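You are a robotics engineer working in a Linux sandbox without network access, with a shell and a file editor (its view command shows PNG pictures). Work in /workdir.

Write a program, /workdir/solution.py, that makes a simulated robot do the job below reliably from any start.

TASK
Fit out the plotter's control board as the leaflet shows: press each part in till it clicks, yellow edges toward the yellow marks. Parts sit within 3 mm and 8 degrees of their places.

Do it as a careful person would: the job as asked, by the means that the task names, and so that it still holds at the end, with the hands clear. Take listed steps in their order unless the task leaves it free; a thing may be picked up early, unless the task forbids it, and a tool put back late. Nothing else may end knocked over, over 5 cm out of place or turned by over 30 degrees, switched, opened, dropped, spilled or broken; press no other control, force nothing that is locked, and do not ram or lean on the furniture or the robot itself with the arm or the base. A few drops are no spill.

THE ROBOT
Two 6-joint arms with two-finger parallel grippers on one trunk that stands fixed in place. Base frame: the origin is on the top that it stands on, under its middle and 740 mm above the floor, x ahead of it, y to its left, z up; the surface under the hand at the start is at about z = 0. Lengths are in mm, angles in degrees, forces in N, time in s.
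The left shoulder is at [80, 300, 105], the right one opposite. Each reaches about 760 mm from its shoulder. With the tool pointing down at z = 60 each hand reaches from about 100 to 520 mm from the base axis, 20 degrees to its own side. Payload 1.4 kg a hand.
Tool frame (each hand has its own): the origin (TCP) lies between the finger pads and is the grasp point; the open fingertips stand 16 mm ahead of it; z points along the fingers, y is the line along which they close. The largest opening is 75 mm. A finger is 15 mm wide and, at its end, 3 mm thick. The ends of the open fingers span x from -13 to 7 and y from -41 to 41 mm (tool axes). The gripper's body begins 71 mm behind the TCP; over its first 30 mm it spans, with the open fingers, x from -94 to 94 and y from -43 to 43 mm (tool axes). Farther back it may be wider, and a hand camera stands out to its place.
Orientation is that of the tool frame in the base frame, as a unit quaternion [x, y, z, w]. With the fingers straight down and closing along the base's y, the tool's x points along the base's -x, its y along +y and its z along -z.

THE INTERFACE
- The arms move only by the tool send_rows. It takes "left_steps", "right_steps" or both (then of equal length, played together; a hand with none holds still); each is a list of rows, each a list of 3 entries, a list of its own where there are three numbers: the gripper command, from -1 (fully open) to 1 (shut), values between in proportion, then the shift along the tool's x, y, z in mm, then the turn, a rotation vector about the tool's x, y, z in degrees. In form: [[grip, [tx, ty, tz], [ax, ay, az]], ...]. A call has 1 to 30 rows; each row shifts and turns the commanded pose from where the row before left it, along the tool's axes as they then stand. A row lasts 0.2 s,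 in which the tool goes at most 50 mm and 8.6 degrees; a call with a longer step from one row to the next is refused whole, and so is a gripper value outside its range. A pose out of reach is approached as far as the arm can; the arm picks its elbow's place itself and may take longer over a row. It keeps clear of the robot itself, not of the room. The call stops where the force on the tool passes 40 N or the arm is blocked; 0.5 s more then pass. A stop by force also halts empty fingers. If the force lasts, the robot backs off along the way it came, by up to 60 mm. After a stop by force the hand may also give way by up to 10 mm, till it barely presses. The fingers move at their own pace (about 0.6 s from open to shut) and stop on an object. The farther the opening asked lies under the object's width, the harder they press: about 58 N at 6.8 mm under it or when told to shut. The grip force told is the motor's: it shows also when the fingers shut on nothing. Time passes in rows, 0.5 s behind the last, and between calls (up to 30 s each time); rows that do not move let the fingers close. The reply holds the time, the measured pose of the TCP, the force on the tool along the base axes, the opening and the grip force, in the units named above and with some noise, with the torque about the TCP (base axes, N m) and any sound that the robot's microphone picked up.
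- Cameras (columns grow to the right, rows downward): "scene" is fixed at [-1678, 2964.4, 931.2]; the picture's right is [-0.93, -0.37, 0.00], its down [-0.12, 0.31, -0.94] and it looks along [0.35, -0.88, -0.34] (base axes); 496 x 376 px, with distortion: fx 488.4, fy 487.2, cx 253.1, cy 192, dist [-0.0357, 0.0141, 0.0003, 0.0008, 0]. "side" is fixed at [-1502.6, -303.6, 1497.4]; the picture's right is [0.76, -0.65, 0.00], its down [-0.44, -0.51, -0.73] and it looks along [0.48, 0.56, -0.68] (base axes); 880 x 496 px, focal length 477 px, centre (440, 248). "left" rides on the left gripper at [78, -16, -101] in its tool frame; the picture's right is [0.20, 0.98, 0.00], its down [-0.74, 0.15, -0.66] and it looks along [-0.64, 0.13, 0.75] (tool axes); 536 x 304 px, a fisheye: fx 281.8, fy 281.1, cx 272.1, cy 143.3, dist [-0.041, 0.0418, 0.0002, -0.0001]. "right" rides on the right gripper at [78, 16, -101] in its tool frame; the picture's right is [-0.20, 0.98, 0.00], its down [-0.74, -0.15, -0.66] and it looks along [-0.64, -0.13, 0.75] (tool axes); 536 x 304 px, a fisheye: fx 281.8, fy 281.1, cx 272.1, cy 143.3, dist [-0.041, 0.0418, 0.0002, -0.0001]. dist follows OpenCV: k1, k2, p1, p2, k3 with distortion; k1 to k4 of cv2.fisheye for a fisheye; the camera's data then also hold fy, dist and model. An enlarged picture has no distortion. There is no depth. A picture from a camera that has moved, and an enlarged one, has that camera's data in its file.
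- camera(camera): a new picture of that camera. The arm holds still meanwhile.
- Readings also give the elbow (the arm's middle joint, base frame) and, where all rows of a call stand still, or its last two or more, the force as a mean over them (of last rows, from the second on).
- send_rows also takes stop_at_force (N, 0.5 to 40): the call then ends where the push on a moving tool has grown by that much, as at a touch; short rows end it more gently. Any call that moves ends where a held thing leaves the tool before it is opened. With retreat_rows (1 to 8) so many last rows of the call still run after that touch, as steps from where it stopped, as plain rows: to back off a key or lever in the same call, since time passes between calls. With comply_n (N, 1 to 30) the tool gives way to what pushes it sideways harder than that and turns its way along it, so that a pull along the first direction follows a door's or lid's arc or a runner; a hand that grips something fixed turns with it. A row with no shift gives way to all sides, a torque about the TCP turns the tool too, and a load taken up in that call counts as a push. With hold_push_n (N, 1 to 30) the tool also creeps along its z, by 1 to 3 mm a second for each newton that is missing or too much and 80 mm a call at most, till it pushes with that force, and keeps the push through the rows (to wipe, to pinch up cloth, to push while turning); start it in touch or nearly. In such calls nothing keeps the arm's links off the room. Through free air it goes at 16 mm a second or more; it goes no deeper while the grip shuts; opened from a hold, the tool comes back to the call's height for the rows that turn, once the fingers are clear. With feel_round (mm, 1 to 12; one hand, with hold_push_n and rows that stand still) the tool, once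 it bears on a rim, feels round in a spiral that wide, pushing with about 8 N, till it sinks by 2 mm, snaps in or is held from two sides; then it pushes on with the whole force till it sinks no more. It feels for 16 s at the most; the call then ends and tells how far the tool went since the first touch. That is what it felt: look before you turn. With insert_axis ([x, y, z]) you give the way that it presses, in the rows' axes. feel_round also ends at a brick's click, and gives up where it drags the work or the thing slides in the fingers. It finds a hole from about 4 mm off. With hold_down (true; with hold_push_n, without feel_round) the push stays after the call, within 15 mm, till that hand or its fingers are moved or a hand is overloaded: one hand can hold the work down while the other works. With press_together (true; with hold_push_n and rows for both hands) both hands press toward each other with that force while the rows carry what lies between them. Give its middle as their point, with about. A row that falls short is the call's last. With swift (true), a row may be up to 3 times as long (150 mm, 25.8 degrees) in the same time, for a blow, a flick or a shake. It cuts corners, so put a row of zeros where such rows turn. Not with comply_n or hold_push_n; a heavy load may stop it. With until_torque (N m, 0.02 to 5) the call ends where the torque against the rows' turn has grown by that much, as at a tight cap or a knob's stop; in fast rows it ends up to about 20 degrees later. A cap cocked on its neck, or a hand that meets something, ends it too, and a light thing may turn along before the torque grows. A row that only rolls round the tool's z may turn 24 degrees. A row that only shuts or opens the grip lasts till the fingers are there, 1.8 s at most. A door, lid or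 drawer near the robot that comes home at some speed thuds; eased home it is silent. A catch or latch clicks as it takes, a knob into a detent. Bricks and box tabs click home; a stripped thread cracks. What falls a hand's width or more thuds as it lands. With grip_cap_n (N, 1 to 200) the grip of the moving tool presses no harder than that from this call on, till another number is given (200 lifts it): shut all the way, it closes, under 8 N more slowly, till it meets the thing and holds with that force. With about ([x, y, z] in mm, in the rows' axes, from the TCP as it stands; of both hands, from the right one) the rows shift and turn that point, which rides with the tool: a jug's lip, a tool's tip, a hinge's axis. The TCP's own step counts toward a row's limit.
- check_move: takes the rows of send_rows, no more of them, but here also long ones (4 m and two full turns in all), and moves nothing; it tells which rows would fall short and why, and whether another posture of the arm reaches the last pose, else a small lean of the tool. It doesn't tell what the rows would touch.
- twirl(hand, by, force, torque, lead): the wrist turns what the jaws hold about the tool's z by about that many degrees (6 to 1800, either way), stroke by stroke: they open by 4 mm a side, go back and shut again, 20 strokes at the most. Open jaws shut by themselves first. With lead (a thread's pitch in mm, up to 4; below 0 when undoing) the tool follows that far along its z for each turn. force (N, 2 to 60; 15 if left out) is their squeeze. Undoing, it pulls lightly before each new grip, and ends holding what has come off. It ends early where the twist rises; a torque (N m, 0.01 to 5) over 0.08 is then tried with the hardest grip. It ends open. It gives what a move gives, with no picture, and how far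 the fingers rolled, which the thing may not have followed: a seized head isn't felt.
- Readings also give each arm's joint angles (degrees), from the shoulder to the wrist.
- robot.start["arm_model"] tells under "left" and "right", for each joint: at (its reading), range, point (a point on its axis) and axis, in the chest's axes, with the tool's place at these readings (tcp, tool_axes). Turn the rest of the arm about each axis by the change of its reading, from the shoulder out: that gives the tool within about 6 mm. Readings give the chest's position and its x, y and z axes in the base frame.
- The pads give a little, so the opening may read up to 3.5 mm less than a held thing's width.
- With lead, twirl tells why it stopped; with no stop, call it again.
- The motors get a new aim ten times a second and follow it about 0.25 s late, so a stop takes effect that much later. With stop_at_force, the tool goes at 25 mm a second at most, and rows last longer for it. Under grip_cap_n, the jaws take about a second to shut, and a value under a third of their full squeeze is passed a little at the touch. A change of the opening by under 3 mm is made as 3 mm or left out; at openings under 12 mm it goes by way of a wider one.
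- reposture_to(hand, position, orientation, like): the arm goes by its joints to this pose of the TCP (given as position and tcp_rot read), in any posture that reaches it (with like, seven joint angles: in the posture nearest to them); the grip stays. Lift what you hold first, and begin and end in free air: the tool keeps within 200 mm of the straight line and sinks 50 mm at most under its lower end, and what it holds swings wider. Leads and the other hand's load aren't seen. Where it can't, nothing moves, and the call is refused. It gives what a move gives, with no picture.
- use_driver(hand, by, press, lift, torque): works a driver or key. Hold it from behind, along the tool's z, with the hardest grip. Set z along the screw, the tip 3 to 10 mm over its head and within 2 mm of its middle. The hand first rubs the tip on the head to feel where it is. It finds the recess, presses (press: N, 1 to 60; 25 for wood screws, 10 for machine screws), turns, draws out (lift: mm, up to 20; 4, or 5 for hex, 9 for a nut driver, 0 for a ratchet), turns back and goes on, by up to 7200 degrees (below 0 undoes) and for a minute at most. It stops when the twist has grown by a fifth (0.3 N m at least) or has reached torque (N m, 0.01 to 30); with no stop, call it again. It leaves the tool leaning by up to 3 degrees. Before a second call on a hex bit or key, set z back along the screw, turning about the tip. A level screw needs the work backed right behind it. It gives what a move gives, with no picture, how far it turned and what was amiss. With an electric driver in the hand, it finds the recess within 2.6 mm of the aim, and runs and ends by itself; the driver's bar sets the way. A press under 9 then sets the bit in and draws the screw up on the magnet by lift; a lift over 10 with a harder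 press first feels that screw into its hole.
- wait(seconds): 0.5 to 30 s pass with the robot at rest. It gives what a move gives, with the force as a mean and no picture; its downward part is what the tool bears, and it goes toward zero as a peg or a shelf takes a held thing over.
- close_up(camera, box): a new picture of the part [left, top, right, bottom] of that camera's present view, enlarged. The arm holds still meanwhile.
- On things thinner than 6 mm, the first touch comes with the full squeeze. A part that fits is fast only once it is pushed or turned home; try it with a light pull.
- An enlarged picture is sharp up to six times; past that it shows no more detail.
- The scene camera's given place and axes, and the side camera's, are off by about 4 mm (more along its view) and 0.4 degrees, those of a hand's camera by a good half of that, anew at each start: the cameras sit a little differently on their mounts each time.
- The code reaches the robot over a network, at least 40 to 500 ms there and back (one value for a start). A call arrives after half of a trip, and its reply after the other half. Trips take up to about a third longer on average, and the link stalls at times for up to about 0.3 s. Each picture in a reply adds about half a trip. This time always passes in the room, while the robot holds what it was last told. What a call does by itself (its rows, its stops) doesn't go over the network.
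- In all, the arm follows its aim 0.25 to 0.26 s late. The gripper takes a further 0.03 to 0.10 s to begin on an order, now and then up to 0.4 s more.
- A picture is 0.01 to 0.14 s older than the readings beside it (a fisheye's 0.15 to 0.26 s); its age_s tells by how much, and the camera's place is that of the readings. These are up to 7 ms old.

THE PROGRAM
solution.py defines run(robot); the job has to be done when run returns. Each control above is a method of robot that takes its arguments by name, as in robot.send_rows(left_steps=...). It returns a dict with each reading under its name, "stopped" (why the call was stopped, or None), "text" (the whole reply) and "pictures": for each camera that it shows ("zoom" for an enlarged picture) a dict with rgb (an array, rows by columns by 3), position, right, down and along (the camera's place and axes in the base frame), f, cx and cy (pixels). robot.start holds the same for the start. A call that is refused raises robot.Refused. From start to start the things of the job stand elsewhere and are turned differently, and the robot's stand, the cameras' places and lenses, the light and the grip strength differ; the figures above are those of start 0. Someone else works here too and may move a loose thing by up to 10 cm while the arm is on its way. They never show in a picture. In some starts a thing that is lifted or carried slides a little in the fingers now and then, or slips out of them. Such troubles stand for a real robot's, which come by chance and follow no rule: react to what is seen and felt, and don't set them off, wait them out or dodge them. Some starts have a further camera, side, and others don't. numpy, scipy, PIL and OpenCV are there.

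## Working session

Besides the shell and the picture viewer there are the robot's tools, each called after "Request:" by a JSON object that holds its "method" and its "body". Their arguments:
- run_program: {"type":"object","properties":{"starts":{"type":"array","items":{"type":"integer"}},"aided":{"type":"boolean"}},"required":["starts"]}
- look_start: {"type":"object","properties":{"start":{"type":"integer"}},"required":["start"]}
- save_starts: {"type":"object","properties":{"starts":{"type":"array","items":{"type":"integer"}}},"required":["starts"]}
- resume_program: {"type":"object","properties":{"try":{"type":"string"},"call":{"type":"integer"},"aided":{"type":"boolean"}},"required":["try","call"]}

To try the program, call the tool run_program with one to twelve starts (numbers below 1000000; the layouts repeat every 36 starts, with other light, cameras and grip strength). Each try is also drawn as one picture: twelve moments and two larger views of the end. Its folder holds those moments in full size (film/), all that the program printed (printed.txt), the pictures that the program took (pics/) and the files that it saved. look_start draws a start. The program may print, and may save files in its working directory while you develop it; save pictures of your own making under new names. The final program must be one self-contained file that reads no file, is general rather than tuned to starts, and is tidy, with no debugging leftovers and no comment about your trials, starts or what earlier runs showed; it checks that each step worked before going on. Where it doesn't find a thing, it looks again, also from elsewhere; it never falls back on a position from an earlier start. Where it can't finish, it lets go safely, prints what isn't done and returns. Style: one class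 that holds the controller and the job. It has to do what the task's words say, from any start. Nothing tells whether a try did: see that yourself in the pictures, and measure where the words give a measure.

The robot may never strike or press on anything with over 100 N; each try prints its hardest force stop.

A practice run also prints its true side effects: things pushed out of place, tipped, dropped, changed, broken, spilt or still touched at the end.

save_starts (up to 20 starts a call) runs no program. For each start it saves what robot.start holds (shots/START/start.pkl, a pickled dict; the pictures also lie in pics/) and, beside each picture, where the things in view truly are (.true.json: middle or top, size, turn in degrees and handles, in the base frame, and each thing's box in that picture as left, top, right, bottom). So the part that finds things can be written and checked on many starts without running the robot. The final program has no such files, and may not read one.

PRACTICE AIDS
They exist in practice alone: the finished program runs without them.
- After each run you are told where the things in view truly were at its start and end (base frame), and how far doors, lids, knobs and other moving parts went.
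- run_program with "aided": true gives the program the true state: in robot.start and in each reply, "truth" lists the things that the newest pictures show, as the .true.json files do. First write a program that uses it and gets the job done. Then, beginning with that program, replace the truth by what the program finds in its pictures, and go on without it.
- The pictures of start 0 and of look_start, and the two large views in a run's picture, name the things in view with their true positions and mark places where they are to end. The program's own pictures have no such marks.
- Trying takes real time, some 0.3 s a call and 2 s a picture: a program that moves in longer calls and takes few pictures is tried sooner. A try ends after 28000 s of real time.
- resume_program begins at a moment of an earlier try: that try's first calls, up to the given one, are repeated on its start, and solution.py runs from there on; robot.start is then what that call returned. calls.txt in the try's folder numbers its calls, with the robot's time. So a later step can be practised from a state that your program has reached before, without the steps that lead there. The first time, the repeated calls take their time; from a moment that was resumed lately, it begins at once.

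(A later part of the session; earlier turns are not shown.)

```bash
cd /workdir; cat src/h_grasp.py src/i_jam.py src/n_look.py
```

```text
# ---------------------------------------------------------------- ways to hold a part

def grasps_along(shape, axis):
    """For grasps that close along an axis, yields the tool's pose, the width held, a cost for how loosely it is held,
    and how far the fingertips reach over what they touch."""
    across = [axis - 2, axis - 1]
    low, high = shape.low[:, across], shape.high[:, across]
    cells = grid(*(np.arange(a + .4, b, 1.) for a, b in zip(low.min(0), high.max(0))))
    covers = ((cells[:, None] > low) & (cells[:, None] < high)).all(2)
    cells, covers = cells[covers.any(1)], covers[covers.any(1)]
    sturdy = covers & ((shape.high - shape.low).min(1) > 1) & (shape.material[:-1] != M.pins)
    tops, bottoms = (np.array([np.where(blocks, end, -99).max(1) for blocks in (covers, sturdy)], 'f4')
                     for end in (shape.high[:, axis], -shape.low[:, axis]))
    for sign, angle in itertools.product((1, -1), np.radians(np.arange(0, 360, 15))):
        y, z = sign * np.eye(3)[axis], np.array([np.cos(angle), np.sin(angle)]) @ np.eye(3)[across]
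        R = np.array([np.cross(y, z), y, z]).T
        flat, centre = (cells @ R[across][:, ::2]).astype('f4'), shape.centre @ R
        depths = np.arange(flat[:, 1].min() - TIP + 3.2, flat[:, 1].max() - 8)
        places = grid(centre[0] + np.arange(-15, 14, 3.), depths).astype('f4')
        px, pz = np.moveaxis(flat - places[:, None], -1, 0)
        inset = np.minimum(np.minimum(6.8 - px, TIP - pz), (px + 5 + .8 * (TIP - pz)) * .78)
        top, bottom = (np.where(inset > -1.3, ends[0], -99).max(1) for ends in (tops, bottoms))
        touch = (inset > 1) & (pz > -6) & (tops[1] > top[:, None] - .8) & (bottoms[1] > bottom[:, None] - .8)
        area = touch.sum(1) + 1e-6
        middle = touch @ cells / area[:, None]
        radius = np.sqrt(np.abs(touch @ (cells ** 2).sum(1) / area - (middle ** 2).sum(1))) * np.minimum(area / 40, 1) ** .3
        cost = (4 * np.maximum(4.4 - radius, 0) ** 2 + .02 * norm(middle - shape.centre[across]) ** 2
                + .12 * ((touch * px).sum(1) / area) ** 2 + 60 / area)
        overlap = np.where(touch, TIP + .5 - pz, 0).max(1)
        for width in np.unique(top + bottom):
            costs = np.where(top + bottom == width, cost, np.inf).reshape(-1, len(depths))
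            shallower = np.minimum.accumulate(np.c_[np.full(len(costs), 26), costs[:, :-1]], 1)
            for k in np.flatnonzero(costs < shallower - 1):
                yield pose(R, np.eye(3)[axis] * (top[k] - bottom[k]) / 2 + R[:, ::2] @ places[k]), float(width), cost[k], overlap[k]


@lru_cache(None)
def grasps(kind):
    """The ways to hold a part, in its own frame."""
    rows = [row for axis in range(1 if kind == 'knob' else 3) for row in grasps_along(part_shape(kind), axis)]
    if kind == 'knob':
        rows = [(turn(2, angle) @ tool, width, cost + tool[1, 3] ** 2, overlap)
                for tool, width, cost, overlap in rows if abs(tool[1, 3] + 9 * tool[1, 2]) < 2 for angle in range(0, 180, 30)]
    return Record(**dict(zip(('tool', 'width', 'cost', 'overlap'), map(np.array, zip(*rows)))))


def some(ways, index):
    return Record(**{name: values[index] for name, values in vars(ways).items()})


def cheapest(ways, cost, count, random, variety=2.):
    """A varied choice of the grasps with the least cost, which is added to their own."""
    total = ways.cost + cost
    index = np.argsort(total + variety * random.gumbel(size=len(total)))[:min(count, np.isfinite(total).sum())]
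    return some(Record(**{**vars(ways), 'cost': total}), index)


def one_way(tool, width):
    return Record(tool=tool[None], width=np.array([width]), cost=np.zeros(1))


def hand_points(hand, tools, widths):
    """Points on the fingers and the gripper's body for several poses and openings."""
    points = np.r_[finger_points(0), body_points(hand)]
    sides = np.r_[np.repeat([.5, -.5], len(finger_points(0)) // 2), np.zeros(len(body_points(hand)))]
    return carry(tools, points + np.multiply.outer(widths, sides)[..., None] * Y)


def reserve(hand):
    """How much farther off than its fingertips each of the hand's points is to keep."""
    return np.clip(.1 * (4 - hand_points(hand, np.eye(4), 0)[:, 2]), 0, 8)


def near(solids, point, distance):
    return solids[(solids @ np.r_[point, 1]).max(1) < distance]


def room(hand, tools, widths, solids):
    """The least gap between the hand and the solids or the bench top."""
    points, extra = hand_points(hand, tools, widths), reserve(hand)
    tips, middle = extra < 2.1, tools[:, :3, 3].mean(0)
    spread = norm(tools[:, :3, 3] - middle).max()
    gaps = np.concatenate([gap(points[:, which], near(solids, middle, spread + distance)) for which, distance in ((tips, 55), (~tips, 190))], 1)
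    return np.minimum((gaps - np.r_[extra[tips], extra[~tips]]).min(1), (points[..., 2] - extra + 1.5).min(1))


def screened(shape, hand, ways, eye):
    """For each grasp, the share of the part that the hand's fingers hide from an eye."""
    corners = shape.centre + .9 * grid(*zip(shape.low.min(0) - shape.centre, shape.high.max(0) - shape.centre))
    points = carry(inv(ways.tool), (corners + np.multiply.outer((3, 8, 16, 30, 50), unit(eye - corners))).reshape(-1, 3))
    points[..., 1] = np.abs(points[..., 1]) - ways.width[:, None] / 2
    return (gap(points, gripper_solids(hand, 0)[:8:2]) < 0).reshape(len(points), 5, 8).any(1).mean(1)


def passing(shape, giver, giving, taking):
    """For each grasp of the giver and each of the other hand, the cost of passing a part between them."""
    taker, cost = OTHER[giver], np.full((len(giving.width), len(taking.width)), np.inf)
    inner, extra = hand_points(giver, np.eye(4), 0)[:, 1:2] == 0, 1.5 * reserve(giver)
    points = np.where(inner, *(hand_points(giver, giving.tool, giving.width + play) for play in (-1, 4))).astype('f4')
    tips = extra < 3.1
    for k, (tool, width) in enumerate(zip(taking.tool, taking.width)):
        solids = placed(tool, gripper_solids(taker, round(width) - 1))
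        solids = np.r_[solids, placed(tool, gripper_solids(taker, round(width) + 10)[:8])]
        index = np.nonzero(giving.tool[:, :3, 2] @ tool[:3, 2] < .3)[0]
        space = (gap(points[index][:, tips], solids[[0, 1, 2, 3, 12, 13, 14, 15]]) - extra[tips]).min(1)
        index, space = index[space > 1], space[space > 1]
        space = np.minimum(space, (gap(points[index][:, ~tips], solids) - extra[~tips]).min(1))
        index, space = index[space > 1], space[space > 1]
        unseen = screened(shape, giver, some(giving, index), carry(tool, np.array([78., 0, -130])))
        cost[index, k] = (20 / space + 4 * (1 + giving.tool[index, :3, 2] @ tool[:3, 2]) + 60 * np.maximum(unseen - .25, 0)
                          + 2 * max(7.5 - taking.overlap[k], 0) ** 2)
    return cost
# ---------------------------------------------------------------- parts whose prongs are jammed through the board

HALF_BOARD = np.array([112.5, 75])
STROKE = 5


def prongs(kind):
    """The corners of what a part plugs in with, at the height of its shoulder."""
    row = KINDS[kind]
    return np.concatenate([grid(span(x, w - .8), span(y, d - .8), (row.shoulder,)) for x, y, w, d in row.slots or [(0, 0, *row.size)]])


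def way_out(kind, T):
    """How far a part at T in the board's frame has to slide till its prongs are clear of the board."""
    corners = carry(T, prongs(kind))[..., :2]
    return np.minimum(HALF_BOARD - corners.min(-2), HALF_BOARD + corners.max(-2)).min(-1)


def contour(shape):
    """Points round a shape as seen from above."""
    low, high = shape.low.min(0), shape.high.max(0)
    xs, ys = (np.linspace(low[k], high[k], int(high[k] - low[k])) for k in (0, 1))
    return np.r_[grid(xs, ys[[0, -1]], (0,)), grid(xs[[0, -1]], ys, (0,))]


def gap_map(solids, height):
    """A quick look-up of the gap from the solids, for points at one height in the board's frame."""
    image = gap(grid(np.arange(-160, 161.), np.arange(-130, 131.), (height,)), solids).reshape(321, 261)
    return lambda points: sample(image, points[..., 1::-1].reshape(-1, points.shape[-2], 2) + (130, 160)).reshape(points.shape[:-1])


def strokes(kind, T, obstacles, sockets):
    """The ways to slide a jammed part a little with one finger while the other bears on a socket: their frames
    with y along the push, the places of the socket's wall and the part's back along that, and the part's new poses."""
    rim, corners = contour(part_shape(kind)), prongs(kind)[:, :2]
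    angles, asides = grid(np.arange(0, 360, 7.5), (0, -4.5, 4.5)).T
    lines = shift(*T[:2, 3], 0) @ turn(2, angles) @ shift(np.outer(asides, X))
    points = carry(inv(lines) @ T, rim)
    back, front = (s * np.where(np.abs(points[..., 0]) < 8, s * points[..., 1], 0).min(1) for s in (1, -1))
    places = np.arange(-80., 80)
    strip = carry(lines @ shift(np.outer(back, Y)), grid((-8, -5, -2, 2, 5, 8), places, (0,)))
    blocked, firm = ((look_up(strip) < .2).reshape(len(lines), 6, -1) for look_up in (obstacles, sockets))
    clear = ~np.lib.stride_tricks.sliding_window_view(blocked.any(1), 7, 1).any(2)
    places = places[3:-7]
    wall = blocked.any(1)[:, 3:-7] & clear[:, 4:] & firm[:, 2:4].any(1)[:, :-10] & clear[:, places.searchsorted(-4), None]
    wall &= (places < -12) & (places > STROKE - 78) | (places > (front - back + STROKE)[:, None]) & (places < 68)
    good = wall.any(1)
    lines, back, brace = lines[good], back[good], (back + .5 + places[np.where(wall, np.abs(places), 99).argmin(1)])[good]
    moved = inv(lines) @ T
    for _ in range(STROKE):
        points = carry(moved, rim)
        depth = np.where(np.abs(points[..., 0]) < 6.5, points[..., 1], 99)
        contact = np.exp((depth.min(1, keepdims=True) - depth) / .3)
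        lever = (contact * points[..., 0]).sum(1) / contact.sum(1) - moved[:, 0, 3]
        angle = np.degrees(lever / max((corners ** 2).sum(1).mean(), 100))
        moved = shift(moved[:, :3, 3] + Y) @ turn(2, angle) @ pose(moved[:, :3, :3])
    return lines, brace, back, np.abs(asides[good]) / 4, lines @ moved


def first_strokes(kind, T, solids):
    """Yields strokes that begin a short way to the board's edge, the best first."""
    board, rim = board_shape(), contour(part_shape(kind))
    tall = (board.high[:, 2] > 7) & (board.low[:, 2] == 0) & (board.axis < 0)
    sockets = gap_map([*map(cuboid, board.low[tall], board.high[tall])], 3)
    obstacles, count = gap_map(solids, 2.4), itertools.count()
    queue, known = [(0, 0, next(count), T, None)], set()
    while queue and len(known) < 4000:
        _, cost, _, T, first = heapq.heappop(queue)
        if first and way_out(kind, T) < 0:
            yield first
            queue = [entry for entry in queue if entry[4] is not first]
            heapq.heapify(queue)
            known = set()
            continue
        key = (*np.round(T[:2, 3] / 2.5), round(twist(T)[2] % 180 / 15))
        if key not in known:
            known.add(key)
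            lines, brace, back, risk, poses = strokes(kind, T, obstacles, sockets)
            if len(poses):
                space, left = obstacles(carry(poses, rim)).min(1), way_out(kind, poses)
                for k in np.nonzero(space > min(-1.5, obstacles(carry(T, rim)).min() - .2))[0]:
                    total = cost + STROKE + min(left[k], 0) + max(2 - space[k], 0) ** 2.5 + risk[k]
                    heapq.heappush(queue, (total + 2 * max(left[k], 0), total, next(count), poses[k],
                                           first or Record(line=lines[k], brace=brace[k], back=back[k], end=poses[k])))
    # ------------------------------------------------------------ the cameras

    def eye(self, hand):
        return self.tool(hand) @ self.mount[hand]

    def picture(self, hand, target=None, radius=0.):
        """The hand camera's whole view, or a close-up of a ball round the target."""
        if target is None:
            picture = self.robot.camera(camera=hand)['pictures'][hand]
        else:
            point = carry(inv(self.eye(hand)), target)
            half = np.clip(self.lens[hand].focal[0] * radius / norm(point), 36, HEIGHT / 2)
            middle = np.clip(pixels(self.lens[hand], point), half, self.lens[hand].size - half)
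            picture = self.robot.close_up(camera=hand, box=np.r_[middle - half, middle + half].tolist())['pictures']['zoom']
        view = Record(hand=hand, rgb=picture['rgb'], lens=lens_of(picture), width=self.width(hand), gain=self.gain[hand],
                      joints=self.joints(hand), cache={},
                      blockers=np.r_[gripper_solids(hand, 0)[:9], self.arm_solids(OTHER[hand]), self.arm_solids(hand)[-1:], FIXED[:3]])
        return self.update(view)

    def update(self, view):
        """Places a view by the latest calibration."""
        view.tool = forward(self.arm[view.hand], view.joints)
        view.blockers[:9] = placed(view.tool, gripper_solids(view.hand, round(view.width, 1))[:9])
        view.eye = view.tool @ self.mount[view.hand]
        return view

    def postures(self, hand, eyes):
        """The free joint angles that put the camera at some of these poses."""
        joints = backward(self.arm[hand], eyes @ inv(self.mount[hand]))
        joints = joints[slack(self.arm[hand], joints) > 4][:300]
        return joints[self.clearance(hand, joints, self.surroundings(hand), 45) > 12]

    def vantages(self, hand, target, distance, heights=(35, 80), count=1500):
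        """Free joint angles at which the camera has the target well before its fingers."""
        height = self.random.uniform(*heights, count)
        bearing, roll = self.random.uniform(0, 360, (2, count))
        return self.postures(hand, shift(target) @ turn(2, bearing) @ turn(1, 90 + height) @ shift(0, 0, -distance)
                             @ turn(2, roll) @ turn(0, -14))

    def sees(self, hand, joints, points):
        """Which points the camera has in plain view at these joint angles."""
        eye = forward(self.arm[hand], joints) @ self.mount[hand]
        local = carry(inv(eye), points)
        seen = (local[:, 2] > 50) & within(self.lens[hand], pixels(self.lens[hand], local), 5)
        solids = np.r_[self.arm_solids(hand, joints)[[*range(9), -1]], FIXED, [self.leaflet], self.arm_solids(OTHER[hand])[8:]]
        seen[seen] = ~hidden(eye[:3, 3], points[seen], solids, 2)
        return seen

    # ------------------------------------------------------------ calibration

    def calibrate_mount(self, hand):
        """Finds where the camera sits on the hand from the look of the open fingers."""
        self.set_width(hand, OPEN)
        view = self.picture(hand, carry(self.tool(hand), 5 * Z), 56)
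        fingers = finger_outline(view.width, self.mount[hand][:3, 3])
        fit = max((refine(fingers, [view], belief(view.tool, 3, .15), view.tool @ shift(.75 * a, b, .65 * a), (10, 8, 5, 3, 2, 2))
                   for a in (-3, -1, 1, 3) for b in (-3, -1, 1, 3)), key=lambda found: found.fit)
        if fit.fit > .55:
            self.mount[hand] = inv(fit.T) @ view.eye
        return fit.fit > .55

    def note_board(self, view, board):
        """Takes a sight of the board into the arms' errors and the board's place."""
        self.sightings.append((view.hand, view.joints, inv(view.eye) @ board))
        seen = {hand: [s for s in self.sightings if s[0] == hand] for hand in SIDE}

        def misfit(x):
            errors = []
            for hand, own in zip(SIDE, x[2:].reshape(2, -1)):
                errors.append((own - USUAL_ERRORS) / ERROR_SPREAD)
                if seen[hand]:
                    _, joints, boards = map(np.array, zip(*seen[hand]))
                    boards = forward(arm_model(hand, own), joints) @ self.mount[hand] @ boards
                    errors.append((difference(boards, shift(*x[:2], BOARD_TOP) @ turn(2, -90)) / np.repeat([1, .22], 3)).ravel())
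            return np.concatenate(errors)

        guess = np.r_[(board if self.board is None else self.board)[:2, 3], self.arm['left'].errors, self.arm['right'].errors]
        x = least_squares(misfit, guess, loss='soft_l1', f_scale=2, max_nfev=15, x_scale='jac').x
        self.board = shift(*x[:2], BOARD_TOP) @ turn(2, -90)
        self.arm = {hand: arm_model(hand, own) for hand, own in zip(SIDE, x[2:].reshape(2, -1))}
        self.update(view)

    def sight_board(self, view, spreads):
        """Looks for the board in a view, and learns from it if it shows well."""
        shape = board_shape()
        guess = shift(300, 0, BOARD_TOP) @ turn(2, -90) if self.board is None else self.board
        for _ in range(3):
            start = swarm(*top_tints(shape, M.pcb), [view], guess, spreads, self.random, size=2000, rounds=8)[0]
            found = refine(shape, [view], belief(start, 30, 10), reaches=(8, 6, 4, 3, 2, 2))
            if found.fit > .58 and found.count > 600:
                self.note_board(view, found.T)
                return True
        return False

    def calibrate(self):
        for hand in SIDE:
            mounted = self.calibrate_mount(hand)
            self.park(hand)
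            if not mounted:
                self.calibrate_mount(hand)
        for hand in SIDE:
            for heading in (0, -20, 20, -35):
                self.travel(hand, LOOKOUT + (heading, 0, 0, 0, 0, 0))
                self.overviews.append(self.picture(hand))
                if self.sight_board(self.overviews[-1], (50, 150, 10, 2, 2, 6) if self.board is None else (25, 25, 12, 3, 3, 4)):
                    break
            else:
                raise Setback('the board is not to be seen')
            self.park(OTHER[hand])
            for distance in (270, 210, 300, 200, 260, 240, 280, 330):
                earlier = np.array([joints for by, joints, _ in self.sightings if by == hand])
                options = self.vantages(hand, self.board[:3, 3], distance)
                if len(earlier) < 5 and len(options):
                    novelty = norm((options[:, None] - earlier) * (1, 1, 1, 1, 1, .4)).min(1)
                    with suppress(Setback):
                        self.travel(hand, options[np.argmax(novelty - 15 * self.effort(hand, options))])
                        self.sight_board(self.picture(hand, self.board[:3, 3], 150), (6, 6, 5, 1, 1, 1))
                        if distance > 250:
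                            self.overviews.append(self.picture(hand))
            self.park(hand)
```

```bash
cd /workdir; cat src/m_arm.py src/o_survey.py
```

```text
# ---------------------------------------------------------------- the controller and the job

class Setback(Exception):
    """A step did not come off."""


NOMINAL = {hand: arm_model(hand) for hand in SIDE}
USUAL_ERRORS = np.array([0, 0, -1, 0, 0, 0, .05, .2, .35, 0, 0, -.6, 0, 0])
ERROR_SPREAD = np.array([1.5, 1.5, 2.5, 3, 3, 3.5, .05, .2, .5, 6, 5, 3, .6, .7])
DEADBAND = np.array([.2, .45, .35, .28, .35, .3])
FIXED = np.array([cuboid((-40, -35, 0), (35, 35, 900))]
                 + [cuboid((0, y - 50, 0), (110, y + 50, 150)) for y in (300, -300)]
                 + [cuboid((15, y - 105, 0), (105, y + 105, 22)) for y in (300, -300)])
PARKED = np.array([5., -30, 105, 75, 90, 0])
LOOKOUT = np.array([45., -5, 105, 70, 90, 0])
CRUISE = 60.
HOVER = 45.
APPROACH = 65.
HANDOVER = 25.


class Fitter:
    def __init__(self, robot):
        self.robot, self.readings, pictures = robot, robot.start, robot.start['pictures']
        self.random = np.random.default_rng(0)
        self.arm = {hand: arm_model(hand, USUAL_ERRORS) for hand in SIDE}
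        self.command = {hand: self.joints(hand) for hand in SIDE}
        self.sag = {hand: np.zeros(6) for hand in SIDE}
        self.unsure = set(SIDE)
        self.grip = {hand: -1. for hand in SIDE}
        self.lens = {hand: lens_of(pictures[hand]) for hand in SIDE}
        self.mount = {hand: inv(forward(NOMINAL[hand], self.joints(hand))) @ camera_pose(pictures[hand]) for hand in SIDE}
        self.gain = {hand: BENCH / bench_colour([pictures[hand]['rgb']]) for hand in SIDE}
        self.sightings, self.overviews, self.board, self.holders, self.parts = [], [], None, {}, []
        self.clicked, self.setbacks = False, 0
        self.leaflet = placed(shift(440, 0, 0) @ turn(1, 20), cuboid((0, -700, -100), (300, 700, 400)))

    # ------------------------------------------------------------ the arms

    def joints(self, hand):
        rotation = Rotation.from_quat(self.readings[hand + '_tcp_rot']).as_matrix()
        joints = backward(NOMINAL[hand], pose(rotation, self.readings[hand + '_position']))
        coarse = np.delete(self.readings[hand + '_joint angles'], 2)
        return joints if np.abs(joints - coarse).max() < 1 else coarse

    def tool(self, hand):
        return forward(self.arm[hand], self.joints(hand))

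    def width(self, hand):
        return self.readings[hand + '_width']

    def listen(self):
        heard = self.readings.get('heard', '')
        self.clicked = (self.clicked or 'snap' in heard or 'click' in heard) and 'pop' not in heard

    def anchor(self, hand):
        """Sets the command to where the arm stands, since rows are counted from it."""
        joints = self.joints(hand)
        T = forward(NOMINAL[hand], joints)
        self.command[hand] = joints
        with suppress(self.robot.Refused):
            self.readings = self.robot.reposture_to(hand=hand, position=T[:3, 3].tolist(), like=np.insert(joints, 2, 0).tolist(),
                                                    orientation=Rotation.from_matrix(T[:3, :3]).as_quat().tolist())
            self.unsure.discard(hand)

    def rows(self, hand, commands):
        tools = forward(NOMINAL[hand], np.r_[[self.command[hand]], commands])
        return {hand + '_steps': [[self.grip[hand], step[:3, 3].tolist(), twist(step).tolist()]
                                  for step in inv(tools[:-1]) @ tools[1:]]}

    def send(self, hand, stops, speed=45., **options):
        """Plays joint commands from stop to stop, in rows no longer than speed. Tells whether they all ran."""
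        commands = np.concatenate([paced(NOMINAL[hand], a, b, speed) for a, b in zip([self.command[hand], *stops], stops)])
        for part in np.split(commands, range(30, len(commands), 30)):
            rows = self.rows(hand, part)
            near_other = norm(forward(self.arm[hand], part)[:, :3, 3] - self.tool(OTHER[hand])[:3, 3]).min() < 350
            if near_other and len(part) > 4 and 'would meet' in self.robot.check_move(**rows)['text']:
                return False
            self.readings = self.robot.send_rows(**rows, **options)
            self.listen()
            self.command[hand] = part[-1]
            if self.readings['stopped'] or 'out of reach' in self.readings['text']:
                self.command[hand] = self.joints(hand)
                self.unsure.add(hand)
                return False
        return True

    def follow(self, hand, stops):
        """Goes through the given joint angles, with the command ahead by what friction and weight take."""
        stops = stops + self.sag[hand] + DEADBAND * np.clip(np.diff([self.joints(hand), *stops], axis=0) / .15, -1, 1)
        if not self.send(hand, [*stops, stops[-1]]):
            raise Setback('the arm was stopped on its way')

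    def settle(self, hand, goal, tolerance):
        """Creeps up on joint angles till the fingertips are within the tolerance."""
        stuck = np.zeros(6)
        for _ in range(5):
            before = self.joints(hand)
            error = difference(forward(self.arm[hand], goal), self.tool(hand), 10 * Z)
            if norm(error[:3]) < tolerance and norm(error[3:]) < 1.2 * tolerance:
                return
            way = np.sign(goal - before) * (np.abs(goal - before) > tolerance * np.array([.06, .06, .06, .12, .15, .3]))
            lead = np.maximum(way * (self.command[hand] - self.sag[hand] - before), .7 * DEADBAND) + stuck
            self.send(hand, [np.where(way, goal + self.sag[hand] + way * lead, self.command[hand])] * 2)
            stuck = .25 * DEADBAND * (np.abs(self.joints(hand) - before) < .02) * np.abs(way)

    def glide(self, hand, T, speed=12., tolerance=None):
        """Takes the tool along a straight line to a pose nearby."""
        start = self.tool(hand)
        step = difference(T, start)
        shares = np.linspace(0, 1, int(norm(step[:3]) / speed) + 2)[1:]
        stops = backward(self.arm[hand], np.array([nudge(start, share * step, np.zeros(3)) for share in shares]))
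        if slack(self.arm[hand], stops).min() < -1:
            raise Setback('the pose is out of reach')
        self.follow(hand, stops)
        if tolerance:
            self.settle(hand, stops[-1], tolerance)

    def lift(self, hand, rise):
        """Takes the tool straight up, as far as the arm gets."""
        poses = shift(np.outer(np.linspace(0, rise, 12), Z)) @ self.tool(hand)
        reached = np.cumprod(slack(self.arm[hand], backward(self.arm[hand], poses[1:])) > -1).sum()
        self.glide(hand, poses[reached])

    def descend(self, hand, T, tolerance=.5):
        """Goes to a place above a pose, and from there straight down to it."""
        self.travel(hand, backward(self.arm[hand], shift(0, 0, HOVER) @ T))
        self.glide(hand, shift(0, 0, 12) @ T, 12, tolerance)
        self.glide(hand, T, 5, tolerance)

    def wait(self, seconds):
        self.readings = self.robot.wait(seconds=seconds)

    def bear(self, hand, joints, force, rows=1, **options):
        """Commands the arm so that, at these joint angles, the fingertips bear on something with this force."""
        return self.send(hand, [joints + jacobian(self.arm[hand], joints) @ force / STIFFNESS] * rows, 20, **options)

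    def set_width(self, hand, width, **options):
        self.grip[hand] = float(np.clip(1 - 2 * width / OPEN, -1, 1))
        self.send(hand, [self.command[hand]], **options)

    def load(self, hand):
        return next((part for part in self.parts if part.hand == hand), None)

    def arm_solids(self, hand, joints=None):
        upper, fore, wrist, tool = links(self.arm[hand], self.joints(hand) if joints is None else joints)
        return np.r_[placed(tool, gripper_solids(hand, round(self.width(hand), 1))),
                     [placed(wrist, cuboid((-35, -45, -40), (110, 45, 45))), placed(fore, cuboid((0, -40, 0), (275, 40, 95))),
                      placed(upper, cuboid((-35, -45, 0), (35, 45, 300)))]]

    def clearance(self, hand, joints, solids, floor=0., loaded=True):
        """The least gap between the arm with its load and the solids or a level floor, for each set of joint angles."""
        points, part = np.r_[finger_points(round(self.width(hand)))[::7], body_points(hand)], self.load(hand)
        if part and loaded:
            points = np.r_[points, carry(part.held, part.shape.corners[::3])]
        points, limbs = carry(forward(self.arm[hand], joints), points), arm_points(self.arm[hand], joints)
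        return np.min([gap(points, solids).min(-1), points[..., 2].min(-1) - floor, own_room(joints),
                       gap(limbs[..., 4:, :], solids).min(-1) - 40], 0)

    def bench(self):
        """How far the bench top goes to the right and to the left; the board is at its middle."""
        return np.array([-410, 410]) if self.board is None else self.board[1, 3] + np.array([-650, 650])

    def furniture(self):
        beyond = [cuboid((-900, y, -900), (2000, y + 900, 2000)) for y in self.bench() + (-915, 15)]
        return np.r_[FIXED, beyond, [self.leaflet]]

    def surroundings(self, hand):
        return np.r_[self.furniture(), self.arm_solids(OTHER[hand]) - (0, 0, 0, 25)]

    def route(self, hand, goal):
        """Joint angles to pass through on a free way to the goal."""
        start, solids, arm = self.joints(hand), self.surroundings(hand), self.arm[hand]
        ends = self.clearance(hand, np.array([start, goal]), solids, 55)

        def free(a, b):
            way = np.linspace(a, b, int(np.abs(b - a).max() / 2.5) + 3)
            tcp = forward(arm, np.r_[way, [start, goal]])[:, :3, 3]
            wanted = np.minimum(15, (ends - 2 + .2 * norm(tcp[:-2, None] - tcp[-2:])).min(1))
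            return (self.clearance(hand, way, solids, 55) > wanted).all()

        if free(start, goal):
            return [goal]
        trees = [[start]], [[goal]]
        for count in range(600):
            near_end, far_end = trees[count % 2], trees[1 - count % 2]
            spread = self.random.uniform(2, 10 + count / 4)
            point = (start + self.random.uniform(-.1, 1.1) * (goal - start) if count % 3 else near_end[0][0])
            point = point + spread * (self.random.normal(size=6) - (0, .7, 0, 0, 0, 0))
            if slack(arm, point) > 2:
                near_way, far_way = (min(tree, key=lambda way: norm(way[-1] - point)) for tree in (near_end, far_end))
                if free(near_way[-1], point):
                    near_end.append(near_way + [point])
                    if free(point, far_way[-1]):
                        way = (near_way + [point] + far_way[::-1])[::1 if count % 2 == 0 else -1]
                        for k in range(len(way) - 2, 0, -1):
                            if free(way[k - 1], way[k + 1]):
                                del way[k]
                        return way[1:]
        raise Setback('there is no free way for the arm')

    def travel(self, hand, goal):
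        """Moves through free air to the given joint angles, and notes how far the joints sag there."""
        if slack(self.arm[hand], goal) < -1:
            raise Setback('the pose is out of reach')
        if hand in self.unsure:
            self.anchor(hand)
        stops = [self.joints(hand), *self.route(hand, goal)]
        far = np.abs(goal - stops[0]).max() > 12
        if far:
            self.sag[hand] = np.zeros(6)
        self.follow(hand, stops[1:])
        if far:
            sag = self.command[hand] - self.joints(hand) - DEADBAND * np.clip(goal - stops[-2], -1, 1)
            self.sag[hand] = np.clip(sag - np.clip(sag, -.25, .25), -2, 2)

    def effort(self, hand, joints):
        """Roughly the seconds that it takes to go to these joint angles."""
        return np.abs(joints - self.joints(hand)).max(-1) / 35

    def parking(self, hand):
        options = PARKED - np.outer((0,) if self.board is None else (55, 40, 25, 10, 0), np.eye(6)[0])
        return options[np.argmax(np.minimum(self.clearance(hand, options, self.furniture(), loaded=False), 30))]

    def park(self, hand):
        """Takes a hand up and out of the other's way. Where that other hand bars the way, it goes first."""
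        if np.abs(self.joints(hand) - self.parking(hand)).max() > 3:
            try:
                self.travel(hand, self.parking(hand))
            except Setback:
                self.travel(OTHER[hand], self.parking(OTHER[hand]))
                self.travel(hand, self.parking(hand))
    # ------------------------------------------------------------ finding things

    def loose(self):
        return [part for part in self.parts if not part.hand and part.step is None]

    def forget(self, part):
        self.parts = [other for other in self.parts if other is not part]

    def lying(self, but=None):
        """The solids of the parts that no hand holds."""
        return np.concatenate([np.zeros((0, FACES, 4)), *(placed(part.T, part.shape.solids) for part in self.parts
                                                          if part is not but and not part.hand)])

    def things(self, but=None):
        """The solids of all that lies on the bench."""
        return np.concatenate([placed(self.board, board_shape().solids), self.lying(but),
                               *(placed(T, holder_shape(number).solids) for number, T in self.holders.items())])

    def masked(self, view, but=None, with_board=True):
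        """The view with the board and all parts but one as things that may hide others."""
        held = [placed(self.tool(part.hand) @ part.held, part.shape.solids) for part in self.parts if part.hand and part is not but]
        board = placed(self.board @ shift(-3 * Z), board_shape().solids[:int(with_board)])
        return Record(**{**vars(view), 'blockers': np.concatenate([view.blockers, self.lying(but), board, *held])})

    def place_leaflet(self, views):
        guess = shift(530, self.board[1, 3], 0) @ turn(2, -90) @ turn(0, 64)
        start = swarm(*leaflet_tints(), views, guess, (35, 100, 1, .3, .3, 6), self.random, size=1200, rounds=8)[0]
        found = refine(leaflet_shape(), views, belief(start, (15, 15, 1), (.3, .3, 4)), reaches=(8, 6, 4, 3, 2))
        if found.fit > .35 and found.count > 150:
            self.leaflet = placed(found.T, cuboid((-215, -5, -130), (215, 302, 4)))
        return found.fit > .5 and found.count > 150

    def place_holder(self, number, views):
        shape = holder_shape(number)
        guess = self.holders.get(number, self.board @ shift(540 * number - 270, 0, -BOARD_TOP))
        views = [view for view in views if shows(view, guess[None, :3, 3] + grid((-40, 40), (-60, 60), (5,))).sum() > 1][-4:]
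        if not views:
            return False
        start = swarm(*top_tints(shape, M.pink), views, guess, (40, 40, 1, .2, .2, 14), self.random, size=1000)[0]
        found = refine(shape, views, belief(start, (10, 10, 1), (.3, .3, 5)), reaches=(6, 4, 3, 2))
        if found.fit > .4 and found.count > 300:
            self.holders[number] = shift(*found.T[:2, 3], 0) @ turn(2, twist(found.T)[2])
        return found.fit > .5 and found.count > 300

    def spots(self):
        """Where the middle of a part may be, and how likely that is."""
        spots = SPOTS.copy()
        x, y, _ = np.abs(carry(inv(self.board), spots)).T
        spots[(x < 112) & (y < 75), 2] += BOARD_TOP
        reach = np.hypot(spots[:, 0] - 60, np.abs(spots[:, 1]) - 300)
        chance = (x < 625) * (reach < 700) * (spots[:, 0] > 0) * np.exp(-.5 * (x / 420) ** 2 - .5 * (y / 260) ** 2)
        return spots, chance

    def overlook(self, wanted):
        """Takes a wide picture of the spots that are wanted most."""
        spots, best = self.spots()[0], (0, None, None)
        points = spots[self.random.choice(len(spots), 250, p=wanted / wanted.sum())]
        for hand in SIDE:
            targets = points[self.random.integers(len(points), size=1500)]
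            bearing, roll, height, distance = self.random.uniform((0, 0, 50, 280), (360, 360, 90, 420), (1500, 4)).T
            eyes = shift(targets) @ turn(2, bearing) @ turn(1, 90 + height) @ shift(-distance[:, None] * Z) @ turn(2, roll) @ turn(0, -10)
            for joints in self.postures(hand, eyes)[:40]:
                eye = (forward(self.arm[hand], joints) @ self.mount[hand])[:3, 3]
                gain = self.sees(hand, joints, points[norm(points - eye) < 1.8 * eye[2]]).sum() / (12 + self.effort(hand, joints))
                best = max(best, (gain, hand, joints), key=lambda option: option[0])
        _, hand, joints = best
        if hand is None:
            raise Setback('there is no place to look from')
        self.park(OTHER[hand])
        self.travel(hand, joints)
        return self.picture(hand)

    def view_cost(self, hand, joints, point, earlier):
        """How badly a point shows from a posture; also when that is too much like earlier lines of sight."""
        sight = point - (forward(self.arm[hand], joints) @ self.mount[hand])[:3, 3]
        alike = max((unit(sight) @ unit(point - eye) for eye in earlier), default=0)
        hidden_share = 1 - self.sees(hand, joints, point + grid((-22, 22), (-22, 22), (8,))).mean()
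        return 40 * hidden_share + max(norm(sight) - 240, 0) / 15 + 40 * max(unit(sight)[2] + .62, 0) + 60 * max(alike - .75, 0)

    def face(self, point, earlier=()):
        """Brings a camera to where it sees a point well, unless one is there. Returns its hand."""
        options = [(self.view_cost(hand, self.joints(hand), point, earlier), hand, None) for hand in SIDE]
        if min(options)[0] < 4:
            return min(options)[1]
        for hand, distance in itertools.product(SIDE, (205, 270, 340)):
            postures = self.vantages(hand, point, distance, (42, 75), 500)
            for joints in postures[np.argsort(self.effort(hand, postures) + self.random.uniform(0, 2, len(postures)))[:14]]:
                options.append((self.view_cost(hand, joints, point, earlier) + self.effort(hand, joints) + 1, hand, joints))
        _, hand, joints = min(options, key=lambda option: option[0])
        if joints is not None:
            self.park(OTHER[hand])
            self.travel(hand, joints)
        return hand

    def examine(self, point, kinds, earlier):
        """Takes a close look at a clue. Returns the part that is there, if any, and where the camera was."""
        view = self.masked(self.picture(self.face(point, earlier), point, 42))
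        kind, found = max(((kind, hypotheses(kind, view, point)[0]) for kind in kinds), key=lambda entry: entry[1].score)
        part = new_part(kind, found.T)
        if not (found.good and -8 < lowest(part.shape, part.T) < 36 and gap(middle(part), self.lying()) > 2):
            return None, view.eye[:3, 3]
        note(part, found, view, part)
        self.parts.append(part)
        return part, view.eye[:3, 3]

    def study(self, part):
        """Looks at a part from other sides, till two views agree on its pose. Forgets it if it isn't there."""
        eyes = [part.view.eye[:3, 3]]
        for _ in range(3):
            view = self.masked(self.picture(self.face(middle(part), eyes), middle(part), part.shape.radius + 16), part)
            eyes.append(view.eye[:3, 3])
            fresh = hypotheses(part.kind, view, middle(part))[:3] + [rated(part.shape, view, part.T, 3, 4)]
            new, old = max(((new, rated(part.shape, part.view, new.T, 3, 3)) for new in fresh),
                           key=lambda pair: pair[0].score + pair[1].score)
            if new.good:
                first, part.yellow = (old, part.view) if old.good else (new, view), 1.
                note(part, *first, belief(new.T, 30, 30))
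                if old.good:
                    note(part, new, view, loosened(part, 1.5, .5))
                    part.sure = True
                    return
        self.forget(part)

    def missing(self):
        return Counter(kind for kind, _, _ in STEPS) - Counter(part.kind for part in self.parts)

    def leads(self, sheets, misses, least):
        """The spots where missing parts seem to be, each with the kinds that it may be."""
        spots, chance = self.spots()
        maps = {kind: clue_map(sheets, kind) * (chance > 0) for kind in self.missing()}
        for part in self.parts:
            for values in maps.values():
                values[norm(spots[:, :2] - middle(part)[:2]) < part.shape.radius * (.6 if part.sure else 1.2)] = 0
        for point, kinds, _ in misses:
            for kind in maps.keys() & kinds:
                maps[kind][norm(spots - point) < 20] *= .55
        leads = []
        for kind, values in maps.items():
            k = values.argmax()
            if values[k] > least:
                leads.append((spots[k].astype(float), [other for other in maps if maps[other][k] >= .6 * values[k]], values[k]))
        return leads

    def nearness(self, point, earlier=()):
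        return min(self.view_cost(hand, self.joints(hand), point, earlier) for hand in SIDE)

    def search(self, around=None, rounds=16):
        """Looks over the bench till all parts are found, first of all round a given point."""
        spots, chance = self.spots()
        if around is not None:
            chance = chance * (.02 + np.exp(-.5 * (norm(spots - around) / 70) ** 2))
        views, self.overviews = [self.update(view) for view in self.overviews], []
        furniture = [partial(self.place_holder, number) for number in (0, 1)] + [self.place_leaflet] * bool(views)
        sheets, misses, seen = [], [], np.zeros(len(spots))
        for count in range(rounds):
            if count or not views:
                with suppress(Setback):
                    views.append(self.overlook(chance * .15 ** seen))
            furniture = [place for place in furniture if not (views and place(views))]
            for view in views[len(sheets):]:
                sheets.append(chart(view, spots, self.board, np.r_[FIXED[3:], [self.leaflet - (0, 0, 0, 6)]]))
                strike(sheets[-1], self.lying())
                seen[sheets[-1].index] += 1
            while sheets and self.follow_lead(sheets, misses, max(.4 - .035 * count, .1)):
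                pass
            if not self.missing():
                return

    def follow_lead(self, sheets, misses, least):
        """Takes the handiest close look that is due. Tells whether there was one."""
        looks = [(self.nearness(point) - 10 * strength, point, kinds, None) for point, kinds, strength in self.leads(sheets, misses, least)]
        looks += [(self.nearness(middle(part), [part.view.eye[:3, 3]]), middle(part), None, part) for part in self.loose() if not part.sure]
        if not looks:
            return False
        _, point, kinds, part = min(looks, key=lambda look: look[0])
        try:
            if part:
                self.study(part)
                if part.sure:
                    for sheet in sheets:
                        strike(sheet, placed(part.T, part.shape.solids))
                else:
                    misses.append((point, [part.kind], part.view.eye[:3, 3]))
            else:
                found, eye = self.examine(point, kinds, [eye for other, _, eye in misses if norm(other - point) < 25])
                misses.append((point, [] if found else kinds, eye))
        except Setback:
            self.forget(part)
            misses.append((point, list(KINDS), point + Z))
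        return True
```

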